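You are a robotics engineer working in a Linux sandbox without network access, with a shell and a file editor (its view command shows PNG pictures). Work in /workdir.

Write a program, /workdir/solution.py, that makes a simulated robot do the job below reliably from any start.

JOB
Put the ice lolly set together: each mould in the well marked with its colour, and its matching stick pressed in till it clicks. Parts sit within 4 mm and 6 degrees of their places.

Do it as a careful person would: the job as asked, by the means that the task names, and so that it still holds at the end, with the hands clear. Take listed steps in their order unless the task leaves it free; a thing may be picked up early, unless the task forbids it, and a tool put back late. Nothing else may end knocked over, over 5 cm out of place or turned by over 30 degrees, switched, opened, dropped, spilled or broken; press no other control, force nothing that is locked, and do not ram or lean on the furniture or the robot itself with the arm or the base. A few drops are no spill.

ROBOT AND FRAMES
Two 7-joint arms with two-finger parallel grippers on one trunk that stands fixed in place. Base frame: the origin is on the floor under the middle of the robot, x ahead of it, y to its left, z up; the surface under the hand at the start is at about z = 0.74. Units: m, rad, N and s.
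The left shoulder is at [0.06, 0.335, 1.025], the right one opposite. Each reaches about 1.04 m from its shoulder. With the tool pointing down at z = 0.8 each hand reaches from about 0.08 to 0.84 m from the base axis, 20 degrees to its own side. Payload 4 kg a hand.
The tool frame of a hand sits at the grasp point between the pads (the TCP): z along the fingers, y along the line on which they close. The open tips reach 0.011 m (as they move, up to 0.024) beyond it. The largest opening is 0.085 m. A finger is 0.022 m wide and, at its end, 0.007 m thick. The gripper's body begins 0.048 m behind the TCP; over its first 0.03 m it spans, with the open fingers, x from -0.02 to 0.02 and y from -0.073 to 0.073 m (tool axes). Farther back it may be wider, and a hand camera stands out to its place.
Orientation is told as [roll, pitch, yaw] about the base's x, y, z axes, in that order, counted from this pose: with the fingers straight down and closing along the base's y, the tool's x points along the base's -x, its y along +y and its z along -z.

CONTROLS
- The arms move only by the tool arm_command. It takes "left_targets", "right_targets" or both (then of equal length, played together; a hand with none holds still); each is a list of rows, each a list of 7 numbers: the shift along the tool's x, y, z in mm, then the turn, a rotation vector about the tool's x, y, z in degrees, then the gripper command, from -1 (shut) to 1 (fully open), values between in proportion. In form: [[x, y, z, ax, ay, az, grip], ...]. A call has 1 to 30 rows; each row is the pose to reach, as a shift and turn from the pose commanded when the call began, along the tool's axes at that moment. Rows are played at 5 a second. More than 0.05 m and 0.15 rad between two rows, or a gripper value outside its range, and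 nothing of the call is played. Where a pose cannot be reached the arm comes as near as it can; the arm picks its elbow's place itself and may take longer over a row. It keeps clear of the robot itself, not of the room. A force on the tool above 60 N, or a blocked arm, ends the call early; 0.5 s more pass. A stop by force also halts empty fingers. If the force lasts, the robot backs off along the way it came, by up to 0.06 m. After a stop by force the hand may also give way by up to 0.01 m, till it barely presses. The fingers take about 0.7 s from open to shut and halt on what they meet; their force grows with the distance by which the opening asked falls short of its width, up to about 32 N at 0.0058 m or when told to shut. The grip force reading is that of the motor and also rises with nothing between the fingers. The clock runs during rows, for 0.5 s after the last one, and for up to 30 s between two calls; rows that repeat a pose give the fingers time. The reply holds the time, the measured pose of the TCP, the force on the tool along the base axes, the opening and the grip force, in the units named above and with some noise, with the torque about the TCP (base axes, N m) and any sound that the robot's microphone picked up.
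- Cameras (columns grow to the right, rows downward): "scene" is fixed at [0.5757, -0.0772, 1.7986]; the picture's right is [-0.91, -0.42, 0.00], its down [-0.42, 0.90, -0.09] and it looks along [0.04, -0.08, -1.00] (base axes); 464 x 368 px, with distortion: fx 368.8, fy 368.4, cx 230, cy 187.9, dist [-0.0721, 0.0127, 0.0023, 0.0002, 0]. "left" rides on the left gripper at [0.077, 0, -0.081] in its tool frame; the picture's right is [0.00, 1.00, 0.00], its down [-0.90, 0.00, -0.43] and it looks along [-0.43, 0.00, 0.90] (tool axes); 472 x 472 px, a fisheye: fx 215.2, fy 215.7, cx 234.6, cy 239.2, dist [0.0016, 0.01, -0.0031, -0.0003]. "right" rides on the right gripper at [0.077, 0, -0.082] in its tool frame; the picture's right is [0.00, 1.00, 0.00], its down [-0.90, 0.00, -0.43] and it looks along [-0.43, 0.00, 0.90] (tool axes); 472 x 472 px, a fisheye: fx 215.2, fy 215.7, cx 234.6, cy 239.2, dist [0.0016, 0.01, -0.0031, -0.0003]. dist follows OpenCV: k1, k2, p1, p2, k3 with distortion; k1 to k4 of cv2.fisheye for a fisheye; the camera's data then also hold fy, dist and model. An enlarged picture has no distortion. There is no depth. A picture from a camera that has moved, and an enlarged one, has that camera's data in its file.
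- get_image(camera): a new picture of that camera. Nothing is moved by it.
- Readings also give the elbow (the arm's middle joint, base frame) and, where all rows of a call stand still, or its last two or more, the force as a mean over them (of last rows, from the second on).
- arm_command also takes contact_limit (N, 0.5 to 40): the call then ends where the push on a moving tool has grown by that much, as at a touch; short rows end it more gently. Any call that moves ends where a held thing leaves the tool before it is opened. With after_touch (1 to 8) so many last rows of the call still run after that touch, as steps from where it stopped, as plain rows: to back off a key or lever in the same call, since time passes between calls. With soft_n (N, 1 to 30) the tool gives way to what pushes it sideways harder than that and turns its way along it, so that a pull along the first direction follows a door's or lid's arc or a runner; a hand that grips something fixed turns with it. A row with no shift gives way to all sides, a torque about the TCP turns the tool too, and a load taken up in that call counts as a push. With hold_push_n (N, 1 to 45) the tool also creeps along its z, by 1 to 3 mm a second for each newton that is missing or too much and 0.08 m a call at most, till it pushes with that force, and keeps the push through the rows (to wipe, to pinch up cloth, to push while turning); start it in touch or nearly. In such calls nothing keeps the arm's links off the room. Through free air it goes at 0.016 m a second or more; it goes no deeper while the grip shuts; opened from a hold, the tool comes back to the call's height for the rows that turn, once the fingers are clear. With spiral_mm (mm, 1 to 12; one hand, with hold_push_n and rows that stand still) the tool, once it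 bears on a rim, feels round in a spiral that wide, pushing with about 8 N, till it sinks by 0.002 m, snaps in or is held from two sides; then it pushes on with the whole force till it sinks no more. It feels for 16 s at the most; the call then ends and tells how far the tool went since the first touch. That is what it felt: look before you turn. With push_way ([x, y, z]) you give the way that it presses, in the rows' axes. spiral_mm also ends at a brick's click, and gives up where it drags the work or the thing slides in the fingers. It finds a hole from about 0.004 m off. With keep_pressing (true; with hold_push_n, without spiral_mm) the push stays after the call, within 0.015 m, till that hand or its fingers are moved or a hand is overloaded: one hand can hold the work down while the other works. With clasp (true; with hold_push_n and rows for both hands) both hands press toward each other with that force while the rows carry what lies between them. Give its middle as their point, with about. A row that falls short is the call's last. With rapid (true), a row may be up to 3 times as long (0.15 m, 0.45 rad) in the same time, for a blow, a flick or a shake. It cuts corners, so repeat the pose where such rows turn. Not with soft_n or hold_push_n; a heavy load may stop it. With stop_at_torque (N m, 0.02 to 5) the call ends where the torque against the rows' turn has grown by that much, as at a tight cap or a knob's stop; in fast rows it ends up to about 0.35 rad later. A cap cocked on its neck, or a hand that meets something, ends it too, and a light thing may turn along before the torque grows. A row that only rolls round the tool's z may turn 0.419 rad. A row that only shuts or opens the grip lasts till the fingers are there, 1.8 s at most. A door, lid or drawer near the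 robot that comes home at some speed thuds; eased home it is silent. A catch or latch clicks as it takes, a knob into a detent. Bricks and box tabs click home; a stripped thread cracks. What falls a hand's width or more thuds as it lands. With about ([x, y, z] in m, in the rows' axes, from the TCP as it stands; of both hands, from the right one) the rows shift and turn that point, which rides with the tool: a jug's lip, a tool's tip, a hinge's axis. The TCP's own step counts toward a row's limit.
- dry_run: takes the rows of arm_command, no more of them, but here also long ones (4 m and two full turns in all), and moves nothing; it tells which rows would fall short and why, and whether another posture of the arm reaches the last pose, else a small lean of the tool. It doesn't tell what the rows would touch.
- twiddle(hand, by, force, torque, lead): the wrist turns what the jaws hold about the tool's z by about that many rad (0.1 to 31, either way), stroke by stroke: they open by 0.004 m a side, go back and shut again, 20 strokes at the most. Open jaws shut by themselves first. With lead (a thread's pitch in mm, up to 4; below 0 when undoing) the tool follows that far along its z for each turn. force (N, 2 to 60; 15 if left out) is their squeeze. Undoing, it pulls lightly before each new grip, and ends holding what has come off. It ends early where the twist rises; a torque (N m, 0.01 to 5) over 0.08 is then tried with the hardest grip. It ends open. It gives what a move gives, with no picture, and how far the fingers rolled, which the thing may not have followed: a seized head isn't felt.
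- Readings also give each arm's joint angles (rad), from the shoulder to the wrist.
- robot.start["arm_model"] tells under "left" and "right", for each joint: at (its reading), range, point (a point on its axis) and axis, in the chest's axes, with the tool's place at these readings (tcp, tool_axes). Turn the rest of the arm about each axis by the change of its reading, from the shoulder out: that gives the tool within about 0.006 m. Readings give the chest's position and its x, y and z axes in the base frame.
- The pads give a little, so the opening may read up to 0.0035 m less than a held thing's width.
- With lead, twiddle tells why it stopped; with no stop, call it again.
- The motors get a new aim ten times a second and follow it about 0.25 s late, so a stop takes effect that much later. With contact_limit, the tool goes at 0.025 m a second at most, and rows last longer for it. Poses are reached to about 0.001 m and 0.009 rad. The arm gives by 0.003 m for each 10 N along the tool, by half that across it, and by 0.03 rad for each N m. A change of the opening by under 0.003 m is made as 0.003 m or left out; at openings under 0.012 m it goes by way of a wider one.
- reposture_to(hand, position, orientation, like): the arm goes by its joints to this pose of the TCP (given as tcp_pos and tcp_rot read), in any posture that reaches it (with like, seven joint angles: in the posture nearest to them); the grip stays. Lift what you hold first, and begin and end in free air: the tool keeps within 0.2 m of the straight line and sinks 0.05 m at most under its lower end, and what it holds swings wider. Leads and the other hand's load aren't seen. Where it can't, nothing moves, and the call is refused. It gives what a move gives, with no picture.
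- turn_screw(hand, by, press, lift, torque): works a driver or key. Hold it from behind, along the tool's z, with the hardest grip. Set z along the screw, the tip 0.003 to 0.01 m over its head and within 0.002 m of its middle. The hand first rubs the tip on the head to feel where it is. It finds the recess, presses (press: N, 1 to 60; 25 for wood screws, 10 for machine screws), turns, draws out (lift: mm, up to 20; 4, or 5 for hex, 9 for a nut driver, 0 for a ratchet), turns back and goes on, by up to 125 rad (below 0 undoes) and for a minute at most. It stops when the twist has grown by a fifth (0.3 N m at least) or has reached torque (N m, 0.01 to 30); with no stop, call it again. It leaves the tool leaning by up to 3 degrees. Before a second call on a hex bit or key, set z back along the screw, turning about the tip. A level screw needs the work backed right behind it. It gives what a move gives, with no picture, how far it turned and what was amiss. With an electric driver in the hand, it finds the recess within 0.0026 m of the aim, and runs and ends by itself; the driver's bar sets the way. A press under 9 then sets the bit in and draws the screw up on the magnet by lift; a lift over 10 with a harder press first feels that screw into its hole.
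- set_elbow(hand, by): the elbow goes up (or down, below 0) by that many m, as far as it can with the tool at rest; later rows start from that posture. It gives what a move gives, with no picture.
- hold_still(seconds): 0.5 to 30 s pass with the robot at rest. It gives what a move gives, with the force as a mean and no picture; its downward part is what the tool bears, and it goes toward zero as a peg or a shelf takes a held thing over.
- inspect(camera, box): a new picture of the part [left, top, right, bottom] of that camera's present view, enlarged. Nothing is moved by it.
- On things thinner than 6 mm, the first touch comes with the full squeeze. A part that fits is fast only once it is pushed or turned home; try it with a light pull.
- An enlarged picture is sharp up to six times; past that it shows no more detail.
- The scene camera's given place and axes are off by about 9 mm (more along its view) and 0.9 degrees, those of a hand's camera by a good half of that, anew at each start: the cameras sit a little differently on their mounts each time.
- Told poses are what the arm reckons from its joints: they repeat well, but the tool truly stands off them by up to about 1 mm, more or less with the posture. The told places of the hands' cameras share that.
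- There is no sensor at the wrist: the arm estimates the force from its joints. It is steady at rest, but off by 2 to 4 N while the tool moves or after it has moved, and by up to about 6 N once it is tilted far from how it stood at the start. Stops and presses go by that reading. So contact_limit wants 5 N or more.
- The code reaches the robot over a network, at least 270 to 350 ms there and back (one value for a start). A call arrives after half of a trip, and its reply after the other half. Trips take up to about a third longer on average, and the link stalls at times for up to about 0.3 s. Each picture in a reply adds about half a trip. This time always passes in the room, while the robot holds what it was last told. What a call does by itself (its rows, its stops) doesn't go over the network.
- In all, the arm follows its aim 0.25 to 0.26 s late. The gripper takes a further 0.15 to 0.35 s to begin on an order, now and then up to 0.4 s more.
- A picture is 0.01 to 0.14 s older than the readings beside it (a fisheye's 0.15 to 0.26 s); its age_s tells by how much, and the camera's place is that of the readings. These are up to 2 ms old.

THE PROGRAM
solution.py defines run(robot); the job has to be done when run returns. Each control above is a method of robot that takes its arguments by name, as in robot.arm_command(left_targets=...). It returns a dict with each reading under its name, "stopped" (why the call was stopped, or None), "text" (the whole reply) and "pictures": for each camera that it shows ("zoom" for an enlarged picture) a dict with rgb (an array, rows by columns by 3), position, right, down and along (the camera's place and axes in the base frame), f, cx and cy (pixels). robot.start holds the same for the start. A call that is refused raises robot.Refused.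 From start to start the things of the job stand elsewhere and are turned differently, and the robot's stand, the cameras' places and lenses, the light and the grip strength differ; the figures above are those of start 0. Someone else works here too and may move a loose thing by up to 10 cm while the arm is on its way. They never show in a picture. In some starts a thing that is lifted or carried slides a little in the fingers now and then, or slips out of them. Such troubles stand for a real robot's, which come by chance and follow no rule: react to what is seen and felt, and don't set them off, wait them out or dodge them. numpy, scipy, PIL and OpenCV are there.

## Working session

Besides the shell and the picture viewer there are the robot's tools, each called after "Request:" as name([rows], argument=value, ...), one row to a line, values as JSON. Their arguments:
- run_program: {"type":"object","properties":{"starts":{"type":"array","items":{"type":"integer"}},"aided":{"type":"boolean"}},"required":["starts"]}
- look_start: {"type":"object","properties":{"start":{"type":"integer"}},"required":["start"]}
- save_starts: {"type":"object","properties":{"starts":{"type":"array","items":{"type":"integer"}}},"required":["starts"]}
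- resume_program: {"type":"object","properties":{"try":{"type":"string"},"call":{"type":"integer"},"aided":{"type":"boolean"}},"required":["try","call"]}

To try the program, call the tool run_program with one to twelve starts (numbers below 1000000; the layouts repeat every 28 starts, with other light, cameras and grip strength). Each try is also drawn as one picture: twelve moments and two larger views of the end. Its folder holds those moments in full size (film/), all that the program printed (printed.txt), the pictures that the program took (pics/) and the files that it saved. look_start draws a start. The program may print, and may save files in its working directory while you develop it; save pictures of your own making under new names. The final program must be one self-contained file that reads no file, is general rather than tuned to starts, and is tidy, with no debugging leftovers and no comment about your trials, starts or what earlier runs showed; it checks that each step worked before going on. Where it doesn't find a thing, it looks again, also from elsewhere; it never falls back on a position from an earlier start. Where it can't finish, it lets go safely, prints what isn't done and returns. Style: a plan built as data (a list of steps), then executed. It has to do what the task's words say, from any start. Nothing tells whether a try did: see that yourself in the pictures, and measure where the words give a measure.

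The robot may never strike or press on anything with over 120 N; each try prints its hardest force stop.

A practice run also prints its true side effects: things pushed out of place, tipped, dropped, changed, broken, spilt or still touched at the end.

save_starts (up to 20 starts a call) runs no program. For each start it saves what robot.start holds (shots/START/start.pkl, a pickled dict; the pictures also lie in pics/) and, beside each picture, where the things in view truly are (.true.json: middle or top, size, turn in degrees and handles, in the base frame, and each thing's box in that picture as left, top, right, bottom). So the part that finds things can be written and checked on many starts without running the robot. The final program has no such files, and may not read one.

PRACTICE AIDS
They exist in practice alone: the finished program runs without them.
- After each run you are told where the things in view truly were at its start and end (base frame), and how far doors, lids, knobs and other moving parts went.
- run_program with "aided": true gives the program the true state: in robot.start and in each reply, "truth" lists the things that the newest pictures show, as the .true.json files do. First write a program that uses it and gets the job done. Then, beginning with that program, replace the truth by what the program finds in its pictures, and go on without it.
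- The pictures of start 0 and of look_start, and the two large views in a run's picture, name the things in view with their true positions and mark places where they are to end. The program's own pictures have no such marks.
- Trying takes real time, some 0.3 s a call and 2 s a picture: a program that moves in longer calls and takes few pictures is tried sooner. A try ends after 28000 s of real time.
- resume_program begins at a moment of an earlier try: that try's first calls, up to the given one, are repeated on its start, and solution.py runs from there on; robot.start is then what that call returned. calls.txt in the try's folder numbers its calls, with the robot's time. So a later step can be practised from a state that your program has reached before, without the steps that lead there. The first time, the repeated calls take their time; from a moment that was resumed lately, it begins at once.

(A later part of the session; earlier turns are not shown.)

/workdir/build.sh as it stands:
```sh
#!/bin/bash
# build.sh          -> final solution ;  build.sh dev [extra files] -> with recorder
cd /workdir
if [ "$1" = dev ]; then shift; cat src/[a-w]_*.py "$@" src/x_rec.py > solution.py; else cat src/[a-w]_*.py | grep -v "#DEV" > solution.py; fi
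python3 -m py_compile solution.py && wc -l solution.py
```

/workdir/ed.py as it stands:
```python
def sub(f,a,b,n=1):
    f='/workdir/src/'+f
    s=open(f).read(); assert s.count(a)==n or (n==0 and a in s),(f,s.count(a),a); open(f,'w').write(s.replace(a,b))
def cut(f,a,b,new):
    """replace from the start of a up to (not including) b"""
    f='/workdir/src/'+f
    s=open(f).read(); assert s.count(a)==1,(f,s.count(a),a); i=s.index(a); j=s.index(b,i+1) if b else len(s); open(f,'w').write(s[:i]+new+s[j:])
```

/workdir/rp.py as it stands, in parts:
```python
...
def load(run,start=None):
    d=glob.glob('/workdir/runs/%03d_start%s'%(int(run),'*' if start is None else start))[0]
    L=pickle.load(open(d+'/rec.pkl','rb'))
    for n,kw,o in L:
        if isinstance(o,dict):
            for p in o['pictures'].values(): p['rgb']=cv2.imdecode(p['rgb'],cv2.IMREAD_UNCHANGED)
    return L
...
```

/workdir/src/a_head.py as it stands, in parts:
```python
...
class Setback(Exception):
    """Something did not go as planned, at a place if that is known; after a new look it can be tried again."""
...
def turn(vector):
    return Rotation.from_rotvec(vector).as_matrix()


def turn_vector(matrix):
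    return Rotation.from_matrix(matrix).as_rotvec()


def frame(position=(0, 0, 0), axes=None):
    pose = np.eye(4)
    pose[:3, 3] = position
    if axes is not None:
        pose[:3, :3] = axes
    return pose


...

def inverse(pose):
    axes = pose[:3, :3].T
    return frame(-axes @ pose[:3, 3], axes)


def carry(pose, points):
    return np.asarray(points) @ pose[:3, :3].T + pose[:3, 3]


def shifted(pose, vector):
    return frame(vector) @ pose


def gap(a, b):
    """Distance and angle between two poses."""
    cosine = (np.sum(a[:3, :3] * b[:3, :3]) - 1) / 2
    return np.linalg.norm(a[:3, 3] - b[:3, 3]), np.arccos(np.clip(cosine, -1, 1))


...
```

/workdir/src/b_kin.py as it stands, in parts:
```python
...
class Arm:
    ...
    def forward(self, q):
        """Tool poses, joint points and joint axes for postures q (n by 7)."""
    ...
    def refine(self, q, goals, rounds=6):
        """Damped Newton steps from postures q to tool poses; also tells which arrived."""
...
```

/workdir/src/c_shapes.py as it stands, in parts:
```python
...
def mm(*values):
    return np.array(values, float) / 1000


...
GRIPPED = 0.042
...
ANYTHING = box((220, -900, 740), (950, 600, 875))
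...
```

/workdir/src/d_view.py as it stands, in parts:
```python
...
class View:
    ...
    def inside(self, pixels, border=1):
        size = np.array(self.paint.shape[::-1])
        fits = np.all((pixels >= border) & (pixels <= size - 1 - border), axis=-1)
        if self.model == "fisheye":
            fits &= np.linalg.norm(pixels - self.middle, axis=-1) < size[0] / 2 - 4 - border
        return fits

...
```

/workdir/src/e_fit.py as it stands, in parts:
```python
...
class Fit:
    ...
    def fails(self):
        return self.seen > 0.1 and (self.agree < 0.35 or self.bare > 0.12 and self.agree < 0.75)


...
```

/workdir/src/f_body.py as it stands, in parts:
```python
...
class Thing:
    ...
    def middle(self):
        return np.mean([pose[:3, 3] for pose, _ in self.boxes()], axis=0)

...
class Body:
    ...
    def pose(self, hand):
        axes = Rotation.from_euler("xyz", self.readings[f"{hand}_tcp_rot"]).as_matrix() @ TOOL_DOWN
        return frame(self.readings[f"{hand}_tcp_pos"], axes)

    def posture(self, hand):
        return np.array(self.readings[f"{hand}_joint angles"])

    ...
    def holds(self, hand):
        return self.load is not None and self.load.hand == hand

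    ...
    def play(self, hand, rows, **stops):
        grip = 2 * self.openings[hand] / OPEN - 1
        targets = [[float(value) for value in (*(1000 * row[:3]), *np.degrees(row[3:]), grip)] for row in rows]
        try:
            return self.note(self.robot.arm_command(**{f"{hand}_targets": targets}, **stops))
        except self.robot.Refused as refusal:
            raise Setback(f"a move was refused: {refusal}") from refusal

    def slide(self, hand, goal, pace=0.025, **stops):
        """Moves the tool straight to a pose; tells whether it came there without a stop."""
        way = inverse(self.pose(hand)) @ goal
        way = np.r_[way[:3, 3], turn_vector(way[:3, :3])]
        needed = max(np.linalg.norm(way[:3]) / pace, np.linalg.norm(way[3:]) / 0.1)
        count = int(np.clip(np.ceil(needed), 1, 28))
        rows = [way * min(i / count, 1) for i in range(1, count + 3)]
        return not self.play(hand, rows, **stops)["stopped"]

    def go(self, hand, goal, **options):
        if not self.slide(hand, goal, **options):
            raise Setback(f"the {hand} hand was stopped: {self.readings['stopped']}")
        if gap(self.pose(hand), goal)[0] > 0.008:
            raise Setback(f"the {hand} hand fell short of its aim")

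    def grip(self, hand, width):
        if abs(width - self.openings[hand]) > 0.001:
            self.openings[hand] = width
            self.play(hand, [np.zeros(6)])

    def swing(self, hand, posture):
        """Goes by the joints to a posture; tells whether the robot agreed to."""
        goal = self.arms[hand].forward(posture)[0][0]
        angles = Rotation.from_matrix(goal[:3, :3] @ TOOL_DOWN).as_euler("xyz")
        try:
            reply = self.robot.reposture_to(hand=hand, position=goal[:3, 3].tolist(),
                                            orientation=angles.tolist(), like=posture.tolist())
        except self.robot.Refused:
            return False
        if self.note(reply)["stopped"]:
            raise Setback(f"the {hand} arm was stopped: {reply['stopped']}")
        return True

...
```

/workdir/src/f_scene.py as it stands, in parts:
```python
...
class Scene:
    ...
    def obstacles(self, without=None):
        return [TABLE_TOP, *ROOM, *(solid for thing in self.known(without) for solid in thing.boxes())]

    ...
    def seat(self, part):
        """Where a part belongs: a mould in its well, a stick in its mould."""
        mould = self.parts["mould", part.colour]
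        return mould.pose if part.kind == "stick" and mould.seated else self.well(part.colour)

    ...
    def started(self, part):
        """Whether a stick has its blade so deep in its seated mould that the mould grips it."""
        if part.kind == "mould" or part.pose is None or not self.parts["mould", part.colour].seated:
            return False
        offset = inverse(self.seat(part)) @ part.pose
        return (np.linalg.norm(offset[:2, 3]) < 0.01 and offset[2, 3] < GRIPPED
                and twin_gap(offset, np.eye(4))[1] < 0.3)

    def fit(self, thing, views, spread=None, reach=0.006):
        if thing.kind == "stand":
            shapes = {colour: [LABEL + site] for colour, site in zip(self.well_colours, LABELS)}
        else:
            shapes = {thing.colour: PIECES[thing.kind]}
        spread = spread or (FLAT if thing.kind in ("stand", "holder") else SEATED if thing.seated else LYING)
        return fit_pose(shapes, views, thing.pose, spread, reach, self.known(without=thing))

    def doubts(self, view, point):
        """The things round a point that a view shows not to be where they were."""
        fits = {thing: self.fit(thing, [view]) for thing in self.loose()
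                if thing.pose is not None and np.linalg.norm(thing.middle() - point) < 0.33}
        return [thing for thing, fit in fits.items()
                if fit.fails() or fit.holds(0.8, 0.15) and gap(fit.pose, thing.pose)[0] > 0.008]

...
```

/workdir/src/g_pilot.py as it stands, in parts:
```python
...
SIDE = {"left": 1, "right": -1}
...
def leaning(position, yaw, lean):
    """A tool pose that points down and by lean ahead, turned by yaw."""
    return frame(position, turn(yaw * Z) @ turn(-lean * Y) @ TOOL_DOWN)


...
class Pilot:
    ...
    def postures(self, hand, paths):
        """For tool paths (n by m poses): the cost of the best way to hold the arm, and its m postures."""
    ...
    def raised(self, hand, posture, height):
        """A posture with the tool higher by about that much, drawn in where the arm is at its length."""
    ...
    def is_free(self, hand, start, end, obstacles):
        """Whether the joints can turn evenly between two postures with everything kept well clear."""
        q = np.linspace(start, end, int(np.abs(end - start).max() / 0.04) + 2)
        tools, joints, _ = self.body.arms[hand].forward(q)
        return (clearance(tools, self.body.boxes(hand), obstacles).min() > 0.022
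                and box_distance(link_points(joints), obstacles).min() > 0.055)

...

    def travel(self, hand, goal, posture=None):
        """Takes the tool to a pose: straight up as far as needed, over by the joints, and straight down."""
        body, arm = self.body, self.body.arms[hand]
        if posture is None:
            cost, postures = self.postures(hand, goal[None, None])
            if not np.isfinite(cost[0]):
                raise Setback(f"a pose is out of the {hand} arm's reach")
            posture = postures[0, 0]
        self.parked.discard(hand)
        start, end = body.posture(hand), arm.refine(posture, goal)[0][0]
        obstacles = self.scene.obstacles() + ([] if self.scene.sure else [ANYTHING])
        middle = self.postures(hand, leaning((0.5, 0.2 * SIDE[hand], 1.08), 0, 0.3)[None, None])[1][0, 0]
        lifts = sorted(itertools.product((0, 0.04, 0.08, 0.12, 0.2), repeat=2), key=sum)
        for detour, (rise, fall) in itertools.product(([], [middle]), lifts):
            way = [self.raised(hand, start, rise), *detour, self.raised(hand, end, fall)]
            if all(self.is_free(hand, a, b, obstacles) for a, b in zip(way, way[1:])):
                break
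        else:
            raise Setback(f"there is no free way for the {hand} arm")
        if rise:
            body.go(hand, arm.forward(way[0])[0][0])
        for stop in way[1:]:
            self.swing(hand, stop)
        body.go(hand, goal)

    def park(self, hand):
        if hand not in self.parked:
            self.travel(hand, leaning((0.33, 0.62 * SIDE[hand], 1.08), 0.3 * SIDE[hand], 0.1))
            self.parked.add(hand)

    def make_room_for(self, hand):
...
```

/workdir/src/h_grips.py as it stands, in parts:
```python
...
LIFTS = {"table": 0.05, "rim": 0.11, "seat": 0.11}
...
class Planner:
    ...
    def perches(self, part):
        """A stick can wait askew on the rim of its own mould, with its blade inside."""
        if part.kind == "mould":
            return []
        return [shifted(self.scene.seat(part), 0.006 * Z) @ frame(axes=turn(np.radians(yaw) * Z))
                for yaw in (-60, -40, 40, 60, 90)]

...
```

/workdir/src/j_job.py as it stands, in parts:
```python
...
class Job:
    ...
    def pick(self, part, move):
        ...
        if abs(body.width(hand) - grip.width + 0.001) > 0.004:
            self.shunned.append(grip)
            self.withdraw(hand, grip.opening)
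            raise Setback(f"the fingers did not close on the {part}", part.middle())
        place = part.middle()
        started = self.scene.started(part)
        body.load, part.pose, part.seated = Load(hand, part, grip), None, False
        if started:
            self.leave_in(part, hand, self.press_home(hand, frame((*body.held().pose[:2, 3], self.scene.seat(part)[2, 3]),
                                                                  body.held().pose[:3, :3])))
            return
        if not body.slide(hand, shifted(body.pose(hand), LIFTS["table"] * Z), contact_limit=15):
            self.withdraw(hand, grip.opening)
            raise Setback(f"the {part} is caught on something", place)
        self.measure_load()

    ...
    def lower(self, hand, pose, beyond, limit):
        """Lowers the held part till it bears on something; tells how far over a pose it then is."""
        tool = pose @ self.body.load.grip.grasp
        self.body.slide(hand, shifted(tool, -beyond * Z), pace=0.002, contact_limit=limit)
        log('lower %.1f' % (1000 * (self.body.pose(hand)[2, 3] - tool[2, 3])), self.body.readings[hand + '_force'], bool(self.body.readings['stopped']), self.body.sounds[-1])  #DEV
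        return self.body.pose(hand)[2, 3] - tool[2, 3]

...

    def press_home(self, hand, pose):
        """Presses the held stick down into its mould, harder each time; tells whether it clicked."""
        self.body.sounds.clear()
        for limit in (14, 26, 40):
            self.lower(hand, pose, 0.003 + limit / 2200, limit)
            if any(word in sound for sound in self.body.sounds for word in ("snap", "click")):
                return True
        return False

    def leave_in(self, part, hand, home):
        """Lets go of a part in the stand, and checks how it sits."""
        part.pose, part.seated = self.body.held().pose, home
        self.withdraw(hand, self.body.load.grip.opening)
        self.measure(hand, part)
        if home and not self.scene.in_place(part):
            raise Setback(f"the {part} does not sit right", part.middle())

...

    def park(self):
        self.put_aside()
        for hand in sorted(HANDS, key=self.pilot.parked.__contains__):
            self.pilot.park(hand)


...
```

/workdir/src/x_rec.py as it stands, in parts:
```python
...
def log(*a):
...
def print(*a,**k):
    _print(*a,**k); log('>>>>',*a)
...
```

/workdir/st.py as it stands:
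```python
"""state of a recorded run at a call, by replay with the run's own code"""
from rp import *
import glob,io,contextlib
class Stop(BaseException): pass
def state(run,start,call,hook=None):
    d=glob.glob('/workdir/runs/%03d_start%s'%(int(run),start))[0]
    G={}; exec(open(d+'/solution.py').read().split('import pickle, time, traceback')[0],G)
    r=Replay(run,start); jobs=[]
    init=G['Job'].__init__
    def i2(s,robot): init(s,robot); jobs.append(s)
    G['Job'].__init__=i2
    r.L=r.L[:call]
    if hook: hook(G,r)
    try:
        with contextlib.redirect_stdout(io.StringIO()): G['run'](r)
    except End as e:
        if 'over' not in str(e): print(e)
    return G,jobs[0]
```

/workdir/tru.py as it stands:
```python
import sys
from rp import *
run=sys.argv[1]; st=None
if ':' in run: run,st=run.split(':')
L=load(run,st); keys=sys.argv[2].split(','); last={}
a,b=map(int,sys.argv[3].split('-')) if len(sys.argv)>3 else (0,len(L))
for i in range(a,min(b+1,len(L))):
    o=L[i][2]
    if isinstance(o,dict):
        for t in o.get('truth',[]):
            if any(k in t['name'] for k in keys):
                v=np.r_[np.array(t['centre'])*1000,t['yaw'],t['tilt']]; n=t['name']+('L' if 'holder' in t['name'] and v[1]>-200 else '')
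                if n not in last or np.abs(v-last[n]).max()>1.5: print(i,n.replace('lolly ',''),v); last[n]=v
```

```bash
cd /workdir
python3 - <<'EOF'
from ed import *
sub('a_head.py','''def inverse(pose):''','''def as_vector(pose):
    return np.r_[pose[:3, 3], turn_vector(pose[:3, :3])]


def inverse(pose):''')
sub('f_body.py','''        way = inverse(self.pose(hand)) @ goal
        way = np.r_[way[:3, 3], turn_vector(way[:3, :3])]
''','''        way = as_vector(inverse(self.pose(hand)) @ goal)
''')
sub('f_body.py','''    def grip(self, hand, width):''','''    def bear(self, hand, goal, limit):
        """Moves slowly towards a pose till the tool bears on something, and leaves no push on it."""
        if self.slide(hand, goal, pace=0.002, contact_limit=limit):
            self.play(hand, [as_vector(inverse(goal) @ self.pose(hand))] * 2)

    def follow(self, hand, poses):
        """Takes the tool through closely spaced poses; tells whether the arm kept up with them."""
        for first in range(0, len(poses), 24):
            stretch = poses[first:first + 24]
            rows = [as_vector(inverse(self.pose(hand)) @ pose) for pose in stretch]
            if self.play(hand, rows + rows[-1:])["stopped"]:
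                raise Setback(f"the {hand} hand was stopped: {self.readings['stopped']}")
            if np.any(np.array(gap(self.pose(hand), stretch[-1])) > (0.01, 0.04)):
                return False
        return True

    def grip(self, hand, width):''')
sub('j_job.py','''        self.body.slide(hand, shifted(tool, -beyond * Z), pace=0.002, contact_limit=limit)
''','''        self.body.bear(hand, shifted(tool, -beyond * Z), limit)
''')
sub('j_job.py',"bool(self.body.readings['stopped']), self.body.sounds[-1])","bool(self.body.readings['stopped']), ''.join(self.body.sounds[-2:]))")
cut('g_pilot.py','    def swing(self','    def travel(','''    def glide(self, hand, posture):
        """Leads the tool along the way it has when the joints turn evenly to a posture."""
        body, arm = self.body, self.body.arms[hand]
        tools = arm.forward(np.linspace(body.posture(hand), posture, 200))[0]
        steps = [max(np.array(gap(a, b)) / (0.035, 0.095)) for a, b in zip(tools, tools[1:])]
        progress = np.r_[0, np.cumsum(steps)]
        marks = np.linspace(0, progress[-1], int(1.1 * progress[-1]) + 2)[1:]
        kept = body.follow(hand, tools[np.minimum(np.searchsorted(progress, marks), len(tools) - 1)])
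        off = np.abs(posture - body.posture(hand)).max()
        if not kept or off > 0.15: log('glide', hand, kept, len(marks), np.round(posture - body.posture(hand), 2))  #DEV
        if not kept or off > 0.4:
            self.swing(hand, posture)

    def swing(self, hand, posture, splits=3):
        """Has the robot turn the joints to a posture, in halves where it finds the way too wide."""
        start = self.body.posture(hand)
        if self.body.swing(hand, posture):
            return
        if splits == 0:
            raise Setback(f"the {hand} arm found no way")
        self.swing(hand, (start + posture) / 2, splits - 1)
        self.swing(hand, posture, splits - 1)

''')
cut('g_pilot.py','        obstacles = self.scene.obstacles() + ([]','    def park(','''        middle = self.postures(hand, leaning((0.5, 0.2 * SIDE[hand], 1.08), 0, 0.3)[None, None])[1][0, 0]
        lifts = (0, 0.04, 0.08, 0.12, 0.2)
        starts, ends = ({lift: self.raised(hand, q, lift) for lift in lifts} for q in (start, end))
        unseen = ([ANYTHING], []) if self.scene.sure else ([ANYTHING],)
        for extra, detour, (rise, fall) in itertools.product(
                unseen, ([], [middle]), sorted(itertools.product(lifts, repeat=2), key=sum)):
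            way = [starts[rise], *detour, ends[fall]]
            if all(self.is_free(hand, a, b, self.scene.obstacles() + extra) for a, b in zip(way, way[1:])):
                break
        else:
            raise Setback(f"there is no free way for the {hand} arm")
        if not extra or detour: log('travel', len(extra), len(detour), rise, fall)  #DEV
        if rise:
            body.go(hand, arm.forward(way[0])[0][0])
        for stop in way[1:]:
            self.glide(hand, stop)
        body.go(hand, goal)

''')
sub('h_grips.py','''        """A stick can wait askew on the rim of its own mould, with its blade inside."""''','''        """A stick can wait askew on the rim of its own mould, far enough off the middle not to be gripped."""''')
sub('h_grips.py','''        return [shifted(self.scene.seat(part), 0.006 * Z) @ frame(axes=turn(np.radians(yaw) * Z))
                for yaw in (-60, -40, 40, 60, 90)]''','''        return [self.scene.seat(part) @ frame(mm(x, 0, 6), turn(np.radians(yaw) * Z))
                for yaw in (-60, -45, 45, 60, 90) for x in (-8, 8)]''')
cut('f_scene.py','        offset = inverse(self.seat(part)) @ part.pose','    def fit(','''        offset = inverse(self.seat(part)) @ part.pose
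        return np.linalg.norm(carry(offset, -0.03 * Z)[:2]) < 0.0045 and offset[2, 3] < GRIPPED and offset[2, 2] > 0.95

''')
cut('j_job.py','            self.leave_in(part, hand, self.press_home(hand, frame(','        if not body.slide(hand, shifted(body.pose(hand), LIFTS','''            self.square_up(hand, move.pose)
            self.leave_in(part, hand, self.press_home(hand, move.pose))
            return
''')
sub('j_job.py','''    def press_home(''','''    def square_up(self, hand, pose):
        """Turns a held stick that its mould grips to face the right way, with its cap clear of the rim."""
        body = self.body
        tool = pose @ body.load.grip.grasp
        height = body.pose(hand)[2, 3] - tool[2, 3]
        body.slide(hand, shifted(body.pose(hand), max(0.01 - height, 0) * Z), pace=0.002)
        body.slide(hand, shifted(tool, max(0.01, height) * Z), pace=0.002, contact_limit=10)

    def press_home(''')
sub('f_scene.py','''        return [thing for thing, fit in fits.items()
''','''        for thing, fit in fits.items():  #DEV
            if fit.fails() or fit.holds(0.8, 0.15) and gap(fit.pose, thing.pose)[0] > 0.006: log('doubt', thing, fit, thing.pose, thing.pose[:3, 3], np.linalg.norm(view.pose[:3, 3] - thing.middle()))  #DEV
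        return [thing for thing, fit in fits.items()
''')
EOF
./build.sh dev; cat > t9b.py <<'EOF'
print(open('t9.py').read())
EOF
cat t9.py
```

```text
1831 solution.py
from rp import *
exec(source())
import json,time,sys
def world(s):
    seen=[]; things=[]
    for c in ['scene','left','right']:
        for t in json.load(open(f'/workdir/shots/{s}/pics/000_{c}.true.json'))['things']:
            if (t['name'],t['centre']) in seen: continue
            seen.append((t['name'],t['centre'])); n=t['name'].split(); R=turn(np.radians(t['yaw'])*Z)@turn(np.radians(t['tilt'])*X); c0=np.array(t['centre'])
            if n[-1]=='stand': things.append(Thing('stand','',level(*c0[:2],np.radians(t['yaw']))))
            elif n[-1]=='holder': things.append(Thing('holder','wood',level(*c0[:2],np.radians(t['yaw']))))
            elif n[-1]=='mould': things.append(Thing('mould',n[0],frame(c0+R@[0,0,.0425],R)))
            elif n[-1]=='stick':
                P=frame(c0+R@[0,0,.010],R)
                if t['tilt']==106: P=frame([*P[:2,3],TABLE+.0173],turn(np.radians(t['yaw'])*Z)@RESTS['stick'][0][:3,:3])
                things.append(Thing('stick',n[0],P))
    return things
COLS=['green','blue','purple','red','orange','yellow']
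class Sc:
    def __init__(s,th): s.things=th; s.stand=[t for t in th if t.kind=='stand'][0]
    def obstacles(s,without=None): return [TABLE_TOP,*ROOM]+[b for t in s.things if t is not without for b in t.boxes()]
    def seat(s,p): return s.stand.pose@frame(WELLS[COLS.index(p.colour)]+SEAT_HEIGHT*Z)
class R:
    def __init__(s,i): s.start=pickle.load(open(f'shots/{i}/start.pkl','rb'))
def gname(g):
    z=g.grasp[:3,2]; t=np.degrees(np.arccos(-z[2]))*np.sign(g.grasp[2,0]+1e-9); return '%.0f/%.0f'%(g.width*1000,t)+('' if np.allclose(g.aim,g.grasp) else 's%.0f'%np.degrees(gap(g.aim,g.grasp)[1]))
if __name__=='__main__':
  for kind in RESTS:
    for g in grips_for(kind)[::2]:
        c=clearance(np.array([backed(g.aim,d) for d in (0,.01,.02,.03)]),hand_boxes(g.opening),SOLIDS[kind]).min()
        if c<0.001: print('own',kind,gname(g),round(c*1000,1))
  for s in map(int,sys.argv[1:]):
    th=world(s); sc=Sc(th); b=Body(R(s)); pl=Planner(Pilot(b,sc),sc); t0=time.time(); out=[]
    far=sc.stand.pose[0,1]>0
    order=[('mould',c) for c in COLOURS]+[('stick',c) for c in (COLOURS if far else COLOURS[3:]+COLOURS[:3])]
    for k,c in order:
        p=[t for t in th if t.kind==k and t.colour==c]
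        if not p:
            th.append(Thing(k,c,sc.seat(Thing(k,c)))); out.append('?'); continue
        p=p[0]; o=c[0]+':'
        for i in range(4):
            m=pl.next_move(p)
            if m is None: o+='NONE'; break
            if i==0: o+='%.1f'%pl.last_cost
            if k=='stick' and (m.grip.cost>1.3 or pl.last_cost>6) or k=='mould' and m.place!='seat' or m.grip.cost>0.3: o+=m.hand[0].upper()+gname(m.grip)+{'seat':'','rim':'^','table':'_'}[m.place]
            p.pose=m.pose
            if m.place=='seat': break
        p.pose=sc.seat(p); out.append(o)
    print(s,'h%d'%sum(t.kind=='holder' for t in th),' '.join(out),'%.0fs'%(time.time()-t0),flush=True)
```

Request:
run_program(starts=[3], aided=true)

```text
start 3: the program ran to its end; ended at 1437 s after 671 calls; force stops 0; side effects: none; picture: runs/013_start3/film.png
truly, at the start (base frame, m): lolly stand middle [0.724, -0.343, 0.76], turned -4.0 degrees; red lolly mould middle [0.553, -0.219, 0.782], turned -65.0 degrees; orange lolly mould middle [0.546, -0.474, 0.782], turned -178.0 degrees; yellow lolly mould middle [0.691, -0.146, 0.782], turned 126.0 degrees; green lolly mould middle [0.525, -0.289, 0.782], turned -98.0 degrees; blue lolly mould middle [0.411, -0.366, 0.782], turned -4.0 degrees; purple lolly mould middle [0.555, -0.402, 0.782], turned -10.0 degrees; red lolly stick middle [0.683, -0.522, 0.76], turned 111.0 degrees; orange lolly stick middle [0.677, -0.031, 0.76], turned 27.0 degrees; yellow lolly stick middle [0.35, 0.168, 0.76], turned -8.0 degrees; green lolly stick middle [0.365, -0.549, 0.76], turned -109.0 degrees; blue lolly stick middle [0.586, -0.822, 0.76], turned 33.0 degrees; purple lolly stick middle [0.791, 0.187, 0.76], turned -69.0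 degrees; stick holder middle [0.56, 0.2, 0.772], turned -90.0 degrees; stick holder middle [0.56, -0.68, 0.772], turned -90.0 degrees
truly, at the end (base frame, m): lolly stand middle [0.725, -0.343, 0.76], turned -4.0 degrees; red lolly mould middle [0.649, -0.367, 0.786], turned -4.0 degrees; orange lolly mould middle [0.723, -0.374, 0.786], turned 176.0 degrees; yellow lolly mould middle [0.797, -0.378, 0.786], turned 176.0 degrees; green lolly mould middle [0.654, -0.302, 0.786], turned -4.0 degrees; blue lolly mould middle [0.728, -0.307, 0.786], turned 176.0 degrees; purple lolly mould middle [0.803, -0.313, 0.786], turned -4.0 degrees; red lolly stick middle [0.649, -0.367, 0.819], turned 176.0 degrees; orange lolly stick middle [0.724, -0.374, 0.819], turned 176.0 degrees; yellow lolly stick middle [0.798, -0.378, 0.819], turned 176.0 degrees; green lolly stick middle [0.654, -0.302, 0.819], turned 176.0 degrees; blue lolly stick middle [0.729, -0.307, 0.819], turned 176.0 degrees; purple lolly stick middle [0.804, -0.313, 0.82], turned -4.0 degrees; stick holder middle [0.56, -0.68, 0.772], turned -90.0 degrees
All moulds are in their wells, and all sticks clicked in.
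calls 672 cpu 45
```

```bash
cd /workdir; grep -E "MOVE.*False|lower|>>>|glide|travel|doubt" runs/013_start3/log.txt | cut -c1-130 | awk '{printf "%s\n",$0}' | head -120
```

```text
[4] glide right True 77 [-0.18  0.01 -0.21 -0.01  0.03  0.   -0.04]
[6] glide left True 4 [-0.17  0.07 -0.29 -0.01  0.15  0.04 -0.13]
[9] glide left True 11 [ 0.05  0.37 -0.39  0.    0.34  0.31 -0.39]
[15] glide left True 73 [-0.15 -0.   -0.23 -0.    0.15 -0.03 -0.11]
[21] glide left True 73 [ 0.08 -0.09  0.25  0.   -0.21 -0.1   0.11]
[27] glide left True 80 [-0.31 -0.   -0.36 -0.01  0.05 -0.01 -0.06]
[35] glide right True 9 [-0.04  0.15 -0.22  0.    0.17  0.11 -0.18]
[41] glide right True 73 [-0.23 -0.02 -0.42 -0.01  0.24 -0.03 -0.18]
[45] glide right True 7 [ 0.16  0.02  0.47  0.02 -0.4   0.05  0.17]
[64] glide right True 10 [-0.07  0.03 -0.17  0.    0.12  0.06 -0.05]
[68] glide right True 37 [-0.09  0.03 -0.42 -0.    0.36  0.01 -0.11]
[81] glide left True 66 [ 0.07 -0.05  0.27  0.02 -0.25 -0.09  0.06]
[84] glide left True 5 [-0.05  0.12 -0.39 -0.01  0.39  0.16 -0.07]
[91] MOVE purple mould False right 26/-25 seat [ 0.802 -0.314] 1.0834 266.2000
[93] glide left True 35 [-0.2   0.01 -0.23 -0.01  0.04  0.   -0.04]
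[111] glide right True 9 [ 0.07 -0.09  0.32  0.   -0.28 -0.1   0.09]
[121] lower 0.4 [-0.9, -2.1, -0.2] True 
[125] MOVE blue mould False right 26/-25 seat [ 0.727 -0.308] 0.3240 341.6000
[140] glide right True 38 [ 0.16 -0.15  0.48  0.   -0.4  -0.16  0.2 ]
[151] lower 0.6 [0.0, -1.8, -1.1] True 
[155] MOVE green mould False right 26/-25 seat [ 0.653 -0.302] 0.2456 399.7000
[156] glide right True 20 [-0.24  0.08 -0.46 -0.02  0.23  0.12 -0.19]
[169] glide right True 20 [ 0.13 -0.12  0.3   0.   -0.25 -0.12  0.17]
[179] lower 0.3 [0.0, -1.4, -1.8] True 
[183] MOVE yellow mould False right 26/-25 seat [ 0.797 -0.379] 0.3044 448.2000
[196] glide right True 11 [-0.05  0.08 -0.25  0.    0.23  0.09 -0.07]
[207] lower 0.1 [-0.2, -2.0, -1.7] False 
[211] MOVE orange mould False right 26/-25 seat [ 0.722 -0.373] 0.3540 493.4000
[212] glide right True 9 [-0.03  0.1  -0.13  0.    0.15  0.11 -0.13]
[234] lower 0.5 [-0.7, -2.7, -0.7] True 
[238] MOVE red mould False right 26/-25 seat [ 0.648 -0.368] 0.2810 534.5000
[261] lower 0.2 [-0.3, -1.5, -1.6] True 
[265] MOVE purple stick False right 28/-66 rim [ 0.797 -0.312] 5.1871 577.7000
[268] glide right True 33 [-0.21  0.07 -0.52 -0.02  0.6   0.17 -0.3 ]
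[282] glide right True 31 [-0.18  0.06 -0.32 -0.01  0.13  0.17  0.03]
[292] lower 2.4 [-0.6, -2.5, -2.8] True 
[296] MOVE purple stick False right 12/-30 seat [ 0.805 -0.315] 0.7087 637.0000
[315] glide right True 63 [ 0.05 -0.06  0.21  0.01 -0.19 -0.08  0.07]
[326] lower 2.4 [0.4, 0.1, -3.4] False snap
[330] MOVE blue stick False right 28/-122 table [0.53 0.07] 6.1539 712.7000
[332] glide right True 18 [ 0.03 -0.04  0.17  0.01 -0.15 -0.05  0.04]
[345] glide right True 32 [ 0.08 -0.05  0.25  0.   -0.2  -0.07  0.09]
[351] lower 0.5 [-0.6, -1.2, -0.4] True 
[354] MOVE blue stick False right 28/-50 seat [ 0.729 -0.307] 1.8179 761.4000
[356] glide right True 17 [ 0.17 -0.21  0.85  0.01 -0.73  0.08  0.33]
[370] glide right True 42 [-0.07  0.03 -0.48 -0.01  0.43 -0.06 -0.07]
[382] lower 0.4 [2.2, -1.4, 0.4] False snap
[386] MOVE green stick False right 28/-106 table [ 0.59 -0.14] 4.1343 825.3000
[387] glide right True 20 [-0.38  0.12 -0.54  0.    0.23  0.04 -0.26]
[406] lower -0.1 [-0.2, -0.2, -0.1] True 
[409] MOVE green stick False right 28/-50 seat [ 0.654 -0.302] 0.2506 871.8000
[424] glide right True 26 [ 0.05 -0.03  0.21 -0.   -0.17  0.03  0.05]
[434] lower 0.5 [2.1, -1.7, 0.6] True snap
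[438] MOVE yellow stick False right 28/-66 rim [ 0.791 -0.379] 5.2752 925.6000
[440] glide right True 37 [ 0.05  0.22 -0.21 -0.    0.44  0.2  -0.38]
[454] glide right True 44 [ 0.25 -0.23  0.68  0.01 -0.82  0.26  0.49]
[465] lower 2.7 [2.1, -3.7, -2.3] True 
[469] MOVE yellow stick False right 12/-30 seat [ 0.801 -0.378] 1.0691 992.8000
[486] glide right True 10 [-0.06  0.08 -0.25 -0.01  0.23  0.1  -0.09]
[496] lower 1.8 [0.0, -1.1, 0.1] True snap
[500] MOVE orange stick False left 28/-122 table [ 0.53 -0.05] 8.1885 1053.0000
[504] glide right True 75 [-0.57 -0.01 -0.68 -0.02  0.11 -0.02 -0.13]
[521] glide left True 6 [-0.09  0.04 -0.2  -0.01  0.17  0.02 -0.11]
[527] lower 0.2 [-1.6, -1.4, 3.0] True 
[530] MOVE orange stick False right 28/-50 rim [ 0.731 -0.374] 4.7895 1122.1000
[533] glide left True 26 [-0.28  0.   -0.33 -0.01  0.05 -0.   -0.06]
[538] glide right True 58 [ 0.36 -0.43  0.86  0.01 -0.97  0.23  0.82]
[552] glide right True 44 [-0.45  0.06 -0.79 -0.01  0.54 -0.31 -0.29]
[563] lower 0.5 [1.9, -3.3, -1.2] True 
[567] MOVE orange stick False right 12/-30 seat [ 0.724 -0.374] 0.9388 1206.0000
[571] glide right True 57 [ 0.12 -0.09  0.33 -0.   -0.24 -0.13  0.1 ]
[583] glide right True 10 [ 0.08 -0.13  0.28 -0.   -0.26 -0.16  0.13]
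[593] lower 1.0 [0.2, -2.0, -1.4] True snap
[597] MOVE red stick False right 28/106 table [ 0.65 -0.05] 4.9164 1264.1000
[600] glide right True 32 [ 0.02 -0.02  0.27  0.01 -0.26 -0.02  0.03]
[613] glide right True 27 [ 0.12 -0.12  0.54  0.01 -0.45 -0.12  0.17]
[620] lower -0.2 [-0.2, -1.8, -0.5] True 
[623] MOVE red stick False right 28/-50 seat [ 0.649 -0.368] 0.7501 1318.5000
[626] glide right True 41 [-0.66  0.   -1.17 -0.03  0.73  0.56 -0.38]
[640] glide right True 29 [ 0.06 -0.06  0.44  0.01 -0.36  0.03  0.1 ]
[651] lower 0.0 [1.0, -1.2, -0.3] True snap
[660] glide right True 25 [-0.08  0.03 -0.22 -0.01  0.19 -0.03 -0.1 ]
[670] glide right True 63 [-0.32  0.   -0.37 -0.01  0.06 -0.   -0.06]
[671] >>>> All moulds are in their wells, and all sticks clicked in.
```

```bash
cd /workdir && python3 - <<'EOF'
from ed import *
sub('g_pilot.py','''        if not kept or off > 0.15: log(''','''        if not kept or off > 0.9: log(''')
sub('g_pilot.py','''        if not kept or off > 0.4:
            self.swing(hand, posture)
''','''        if not kept:
            self.swing(hand, posture)
        elif off > 0.45:
            for stop in np.linspace(body.posture(hand), posture, int(off / 0.5) + 2)[1:]:
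                body.swing(hand, arm.refine(stop, tools[-1])[0][0])
''')
EOF
./build.sh dev
```

```text
1834 solution.py
```

Request:
run_program(starts=[1,2,4,5,7,11], aided=true)

```text
start 1: the program ran to its end; ended at 1812 s after 864 calls; force stops 0; side effects: none; picture: runs/014_start1/film.png
truly, at the start (base frame, m): lolly stand middle [0.543, -0.151, 0.76], turned -89.0 degrees; red lolly mould middle [0.333, 0.147, 0.782], turned 82.0 degrees; orange lolly mould middle [0.425, -0.268, 0.782], turned 83.0 degrees; yellow lolly mould middle [0.505, -0.376, 0.782], turned 120.0 degrees; green lolly mould middle [0.519, 0.14, 0.782], turned -51.0 degrees; blue lolly mould middle [0.615, 0.125, 0.782], turned 49.0 degrees; purple lolly mould middle [0.737, -0.15, 0.782], turned 61.0 degrees; red lolly stick middle [0.431, -0.675, 0.76], turned -147.0 degrees; orange lolly stick middle [0.7, 0.015, 0.76], turned 141.0 degrees; yellow lolly stick middle [0.786, 0.224, 0.76], turned 6.0 degrees; green lolly stick middle [0.724, -0.381, 0.76], turned 171.0 degrees; blue lolly stick middle [0.629, -0.426, 0.76], turned 112.0 degrees; purple lolly stick middle [0.702, 0.155, 0.76], turned 94.0 degrees; stick holder middle [0.56, 0.3, 0.772], turned -90.0 degrees; stick holder middle [0.56, -0.58, 0.772], turned -90.0 degrees
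truly, at the end (base frame, m): lolly stand middle [0.547, -0.152, 0.76], turned -89.0 degrees; red lolly mould middle [0.515, -0.077, 0.786], turned -89.0 degrees; orange lolly mould middle [0.517, -0.152, 0.786], turned 91.0 degrees; yellow lolly mould middle [0.518, -0.227, 0.786], turned 90.0 degrees; green lolly mould middle [0.582, -0.077, 0.786], turned -89.0 degrees; blue lolly mould middle [0.583, -0.152, 0.786], turned -89.0 degrees; purple lolly mould middle [0.584, -0.226, 0.786], turned 91.0 degrees; red lolly stick middle [0.515, -0.076, 0.819], turned 92.0 degrees; orange lolly stick middle [0.517, -0.152, 0.819], turned 91.0 degrees; yellow lolly stick middle [0.518, -0.228, 0.819], turned 89.0 degrees; green lolly stick middle [0.582, -0.077, 0.819], turned 91.0 degrees; blue lolly stick middle [0.583, -0.152, 0.819], turned 91.0 degrees; purple lolly stick middle [0.584, -0.226, 0.819], turned 91.0 degrees; stick holder middle [0.56, -0.58, 0.772], turned -90.0 degrees
seat stick red: the red stick does not go into its place
seat mould red: there is no way to bring the red mould to its place
seat stick red: the red mould is not in its well
seat mould red: there is no way to bring the red mould to its place
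seat stick red: the red mould is not in its well
Not in place: red mould, red stick.
calls 865 cpu 47

start 2: the program ran to its end; ended at 1399 s after 589 calls; force stops 0; side effects: none; picture: runs/014_start2/film.png
truly, at the start (base frame, m): lolly stand middle [0.675, 0.011, 0.76], turned 13.0 degrees; red lolly mould middle [0.602, -0.189, 0.782], turned -83.0 degrees; orange lolly mould middle [0.835, -0.175, 0.782], turned -99.0 degrees; yellow lolly mould middle [0.531, -0.213, 0.782], turned 16.0 degrees; green lolly mould middle [0.634, 0.317, 0.782], turned -26.0 degrees; blue lolly mould middle [0.518, -0.147, 0.782], turned -46.0 degrees; purple lolly mould middle [0.574, -0.33, 0.782], turned 102.0 degrees; red lolly stick middle [0.833, -0.353, 0.76], turned -157.0 degrees; orange lolly stick middle [0.703, 0.246, 0.76], turned -88.0 degrees; yellow lolly stick middle [0.427, 0.343, 0.76], turned -44.0 degrees; green lolly stick middle [0.462, -0.311, 0.76], turned -172.0 degrees; blue lolly stick middle [0.676, -0.307, 0.76], turned 39.0 degrees; purple lolly stick middle [0.411, 0.183, 0.76], turned -161.0 degrees; stick holder middle [0.61, 0.4, 0.772], turned -90.0 degrees
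truly, at the end (base frame, m): lolly stand middle [0.675, 0.012, 0.76], turned 12.0 degrees; red lolly mould middle [0.609, -0.033, 0.786], turned -168.0 degrees; orange lolly mould middle [0.682, -0.017, 0.786], turned 12.0 degrees; yellow lolly mould middle [0.756, -0.002, 0.786], turned 12.0 degrees; green lolly mould middle [0.595, 0.031, 0.786], turned 12.0 degrees; blue lolly mould middle [0.668, 0.047, 0.786], turned 12.0 degrees; purple lolly mould middle [0.741, 0.063, 0.786], turned 12.0 degrees; red lolly stick middle [0.61, -0.033, 0.819], turned -167.0 degrees; orange lolly stick middle [0.683, -0.017, 0.819], turned -168.0 degrees; yellow lolly stick middle [0.756, -0.001, 0.819], turned 12.0 degrees; green lolly stick middle [0.595, 0.031, 0.819], turned 12.0 degrees; blue lolly stick middle [0.669, 0.047, 0.819], turned 12.0 degrees; purple lolly stick middle [0.742, 0.063, 0.819], turned 12.0 degrees; stick holder middle [0.61, -0.48, 0.772], turned -90.0 degrees
seat mould green: the stand is not where it was
All moulds are in their wells, and all sticks clicked in.
calls 590 cpu 28

start 4: the program ran to its end; ended at 2968 s after 1339 calls; force stops 0; side effects: lolly green stick is still touched; picture: runs/014_start4/film.png
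truly, at the start (base frame, m): lolly stand middle [0.713, -0.163, 0.76], turned -175.0 degrees; red lolly mould middle [0.429, -0.31, 0.782], turned 25.0 degrees; orange lolly mould middle [0.622, -0.356, 0.782], turned -44.0 degrees; yellow lolly mould middle [0.455, -0.108, 0.782], turned -171.0 degrees; green lolly mould middle [0.528, -0.293, 0.782], turned 17.0 degrees; blue lolly mould middle [0.392, -0.1, 0.782], turned 109.0 degrees; purple lolly mould middle [0.498, -0.515, 0.782], turned -154.0 degrees; red lolly stick middle [0.761, -0.601, 0.76], turned 163.0 degrees; orange lolly stick middle [0.738, 0.324, 0.76], turned 119.0 degrees; yellow lolly stick middle [0.396, 0.049, 0.76], turned 89.0 degrees; green lolly stick middle [0.422, -0.482, 0.76], turned -1.0 degrees; blue lolly stick middle [0.744, -0.348, 0.76], turned 109.0 degrees; purple lolly stick middle [0.395, 0.186, 0.76], turned -103.0 degrees; stick holder middle [0.56, -0.63, 0.772], turned -90.0 degrees; stick holder middle [0.543, 0.306, 0.772], turned -106.0 degrees
truly, at the end (base frame, m): lolly stand middle [0.715, -0.163, 0.76], turned -175.0 degrees; red lolly mould middle [0.787, -0.126, 0.786], turned -175.0 degrees; orange lolly mould middle [0.712, -0.133, 0.786], turned 5.0 degrees; yellow lolly mould middle [0.638, -0.139, 0.786], turned -175.0 degrees; green lolly mould middle [0.792, -0.192, 0.786], turned 5.0 degrees; blue lolly mould middle [0.718, -0.199, 0.786], turned -175.0 degrees; purple lolly mould middle [0.644, -0.206, 0.786], turned -175.0 degrees; red lolly stick middle [0.761, -0.601, 0.76], turned 163.0 degrees; orange lolly stick middle [0.738, 0.324, 0.76], turned 119.0 degrees; yellow lolly stick middle [0.396, 0.049, 0.76], turned 89.0 degrees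; green lolly stick middle [0.348, -0.625, 1.032], turned 163.0 degrees; blue lolly stick middle [0.719, -0.199, 0.819], turned 6.0 degrees; purple lolly stick middle [0.644, -0.205, 0.819], turned 6.0 degrees; stick holder middle [0.56, -0.63, 0.772], turned -90.0 degrees
to be seen where it was
seat stick orange: the orange mould is not to be seen where it was
seat stick red: the red mould is not to be seen where it was
seat stick red: the red mould is not to be seen where it was
seat stick red: the red mould is not to be seen where it was
seat stick red: the red mould is not to be seen where it was
seat stick green: the green mould is not to be seen where it was
seat stick green: the green mould is not to be seen where it was
seat stick green: the green mould is not to be seen where it was
seat stick green: the green mould is not to be seen where it was
seat stick yellow: the yellow mould is not to be seen where it was
seat stick yellow: the yellow mould is not to be seen where it was
seat stick yellow: the yellow mould is not to be seen where it was
seat stick yellow: the yellow mould is not to be seen where it was
seat stick orange: the orange mould is not to be seen where it was
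seat stick orange: the orange mould is not to be seen where it was
seat stick orange: the orange mould is not to be seen where it was
seat stick orange: the orange mould is not to be seen where it was
seat stick red: the red mould is not to be seen where it was
seat stick red: the red mould is not to be seen where it was
seat stick red: the red mould is not to be seen where it was
seat stick red: the red mould is not to be seen where it was
seat stick green: the green mould is not to be seen where it was
seat stick green: the green mould is not to be seen where it was
seat stick green: the green mould is not to be seen where it was
seat stick green: the green mould is not to be seen where it was
seat stick yellow: the yellow mould is not to be seen where it was
seat stick yellow: the yellow mould is not to be seen where it was
seat stick yellow: the yellow mould is not to be seen where it was
seat stick yellow: the yellow mould is not to be seen where it was
seat stick orange: the orange mould is not to be seen where it was
seat stick orange: the orange mould is not to be seen where it was
seat stick orange: the orange mould is not to be seen where it was
seat stick orange: the orange mould is not to be seen where it was
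seat stick red: the red mould is not to be seen where it was
seat stick red: the red mould is not to be seen where it was
seat stick red: the red mould is not to be seen where it was
seat stick red: the red mould is not to be seen where it was
Not in place: green stick, yellow stick, orange stick, red stick.
calls 1340 cpu 157

start 5: the program ran to its end; ended at 1654 s after 714 calls; force stops 0; side effects: none; picture: runs/014_start5/film.png
truly, at the start (base frame, m): lolly stand middle [0.607, -0.112, 0.76], turned -99.0 degrees; red lolly mould middle [0.472, 0.201, 0.782], turned -129.0 degrees; orange lolly mould middle [0.548, -0.292, 0.782], turned -169.0 degrees; yellow lolly mould middle [0.735, -0.29, 0.782], turned 148.0 degrees; green lolly mould middle [0.423, -0.059, 0.782], turned 33.0 degrees; blue lolly mould middle [0.44, 0.012, 0.782], turned 90.0 degrees; purple lolly mould middle [0.752, -0.545, 0.782], turned -28.0 degrees; red lolly stick middle [0.362, -0.441, 0.76], turned -74.0 degrees; orange lolly stick middle [0.48, 0.101, 0.76], turned -95.0 degrees; yellow lolly stick middle [0.726, 0.227, 0.76], turned -176.0 degrees; green lolly stick middle [0.494, -0.605, 0.759], turned -137.0 degrees; blue lolly stick middle [0.594, -0.397, 0.76], turned 46.0 degrees; purple lolly stick middle [0.587, 0.426, 0.76], turned 152.0 degrees; stick holder middle [0.533, 0.345, 0.772], turned -95.0 degrees
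truly, at the end (base frame, m): lolly stand middle [0.609, -0.112, 0.76], turned -98.0 degrees; red lolly mould middle [0.59, -0.034, 0.786], turned -98.0 degrees; orange lolly mould middle [0.579, -0.107, 0.786], turned -97.0 degrees; yellow lolly mould middle [0.568, -0.182, 0.786], turned 82.0 degrees; green lolly mould middle [0.655, -0.043, 0.786], turned 82.0 degrees; blue lolly mould middle [0.644, -0.118, 0.786], turned 82.0 degrees; purple lolly mould middle [0.634, -0.191, 0.786], turned 82.0 degrees; red lolly stick middle [0.59, -0.033, 0.819], turned 82.0 degrees; orange lolly stick middle [0.579, -0.106, 0.819], turned 83.0 degrees; yellow lolly stick middle [0.568, -0.183, 0.819], turned 81.0 degrees; green lolly stick middle [0.655, -0.042, 0.819], turned 82.0 degrees; blue lolly stick middle [0.644, -0.118, 0.819], turned 82.0 degrees; purple lolly stick middle [0.634, -0.191, 0.819], turned 82.0 degrees; stick holder middle [0.56, -0.53, 0.772], turned -90.0 degrees
seat stick green: the right hand fell short of its aim
seat stick green: the right hand fell short of its aim
seat stick green: the green stick is not where it was
All moulds are in their wells, and all sticks clicked in.
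calls 715 cpu 41

start 7: the program ran to its end; ended at 2088 s after 851 calls; force stops 0; side effects: none; picture: runs/014_start7/film.png
truly, at the start (base frame, m): lolly stand middle [0.598, -0.138, 0.76], turned -89.0 degrees; red lolly mould middle [0.44, -0.203, 0.782], turned -52.0 degrees; orange lolly mould middle [0.465, -0.124, 0.782], turned 121.0 degrees; yellow lolly mould middle [0.441, -0.319, 0.782], turned -54.0 degrees; green lolly mould middle [0.358, 0.056, 0.782], turned -47.0 degrees; blue lolly mould middle [0.735, -0.205, 0.782], turned -118.0 degrees; purple lolly mould middle [0.617, -0.316, 0.782], turned -110.0 degrees; red lolly stick middle [0.792, -0.556, 0.76], turned 179.0 degrees; orange lolly stick middle [0.809, 0.323, 0.76], turned 30.0 degrees; yellow lolly stick middle [0.498, 0.065, 0.76], turned 15.0 degrees; green lolly stick middle [0.532, -0.403, 0.76], turned 88.0 degrees; blue lolly stick middle [0.659, -0.489, 0.76], turned -59.0 degrees; purple lolly stick middle [0.609, 0.178, 0.76], turned 101.0 degrees; stick holder middle [0.693, 0.334, 0.772], turned -122.0 degrees; stick holder middle [0.61, -0.58, 0.772], turned -90.0 degrees
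truly, at the end (base frame, m): lolly stand middle [0.6, -0.138, 0.76], turned -89.0 degrees; red lolly mould middle [0.567, -0.064, 0.786], turned -89.0 degrees; orange lolly mould middle [0.57, -0.138, 0.786], turned 91.0 degrees; yellow lolly mould middle [0.571, -0.214, 0.786], turned -89.0 degrees; green lolly mould middle [0.634, -0.062, 0.786], turned -88.0 degrees; blue lolly mould middle [0.636, -0.137, 0.786], turned -89.0 degrees; purple lolly mould middle [0.638, -0.213, 0.786], turned -89.0 degrees; red lolly stick middle [0.568, -0.064, 0.819], turned 91.0 degrees; orange lolly stick middle [0.57, -0.139, 0.819], turned 91.0 degrees; yellow lolly stick middle [0.571, -0.215, 0.819], turned 91.0 degrees; green lolly stick middle [0.634, -0.063, 0.819], turned 92.0 degrees; blue lolly stick middle [0.636, -0.137, 0.819], turned 92.0 degrees; purple lolly stick middle [0.638, -0.213, 0.819], turned 91.0 degrees; stick holder middle [0.61, -0.58, 0.772], turned -90.0 degrees
seat stick orange: the wood holder is not where it was
seat stick orange: the orange stick slipped out of the fingers
seat stick red: the red stick slipped out of the fingers
All moulds are in their wells, and all sticks clicked in.
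calls 852 cpu 47

start 11: the program ran to its end; ended at 1267 s after 588 calls; force stops 0; side effects: none; picture: runs/014_start11/film.png
truly, at the start (base frame, m): lolly stand middle [0.561, 0.006, 0.76], turned 179.0 degrees; red lolly mould middle [0.457, -0.182, 0.782], turned 129.0 degrees; orange lolly mould middle [0.623, -0.327, 0.782], turned -66.0 degrees; yellow lolly mould middle [0.441, -0.409, 0.782], turned 156.0 degrees; green lolly mould middle [0.749, 0.114, 0.782], turned 22.0 degrees; blue lolly mould middle [0.423, 0.236, 0.782], turned -72.0 degrees; purple lolly mould middle [0.388, -0.291, 0.782], turned 147.0 degrees; red lolly stick middle [0.573, -0.207, 0.76], turned -100.0 degrees; orange lolly stick middle [0.798, 0.423, 0.76], turned 78.0 degrees; yellow lolly stick middle [0.598, 0.151, 0.76], turned -22.0 degrees; green lolly stick middle [0.622, -0.498, 0.8], turned 5.0 degrees; blue lolly stick middle [0.8, -0.234, 0.76], turned -170.0 degrees; purple lolly stick middle [0.495, 0.508, 0.76], turned -145.0 degrees; stick holder middle [0.61, 0.4, 0.772], turned -90.0 degrees; stick holder middle [0.651, -0.464, 0.772], turned -91.0 degrees
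truly, at the end (base frame, m): lolly stand middle [0.562, 0.006, 0.76], turned 178.0 degrees; red lolly mould middle [0.638, 0.033, 0.786], turned 178.0 degrees; orange lolly mould middle [0.563, 0.036, 0.786], turned -1.0 degrees; yellow lolly mould middle [0.488, 0.038, 0.786], turned -2.0 degrees; green lolly mould middle [0.636, -0.033, 0.786], turned -2.0 degrees; blue lolly mould middle [0.561, -0.03, 0.786], turned 178.0 degrees; purple lolly mould middle [0.486, -0.028, 0.786], turned 179.0 degrees; red lolly stick middle [0.639, 0.033, 0.819], turned -2.0 degrees; orange lolly stick middle [0.564, 0.036, 0.819], turned -1.0 degrees; yellow lolly stick middle [0.489, 0.038, 0.819], turned -2.0 degrees; green lolly stick middle [0.635, -0.033, 0.819], turned 178.0 degrees; blue lolly stick middle [0.562, -0.03, 0.819], turned -2.0 degrees; purple lolly stick middle [0.486, -0.028, 0.819], turned -2.0 degrees
seat stick orange: the orange stick is not where it was
All moulds are in their wells, and all sticks clicked in.
calls 589 cpu 32
```

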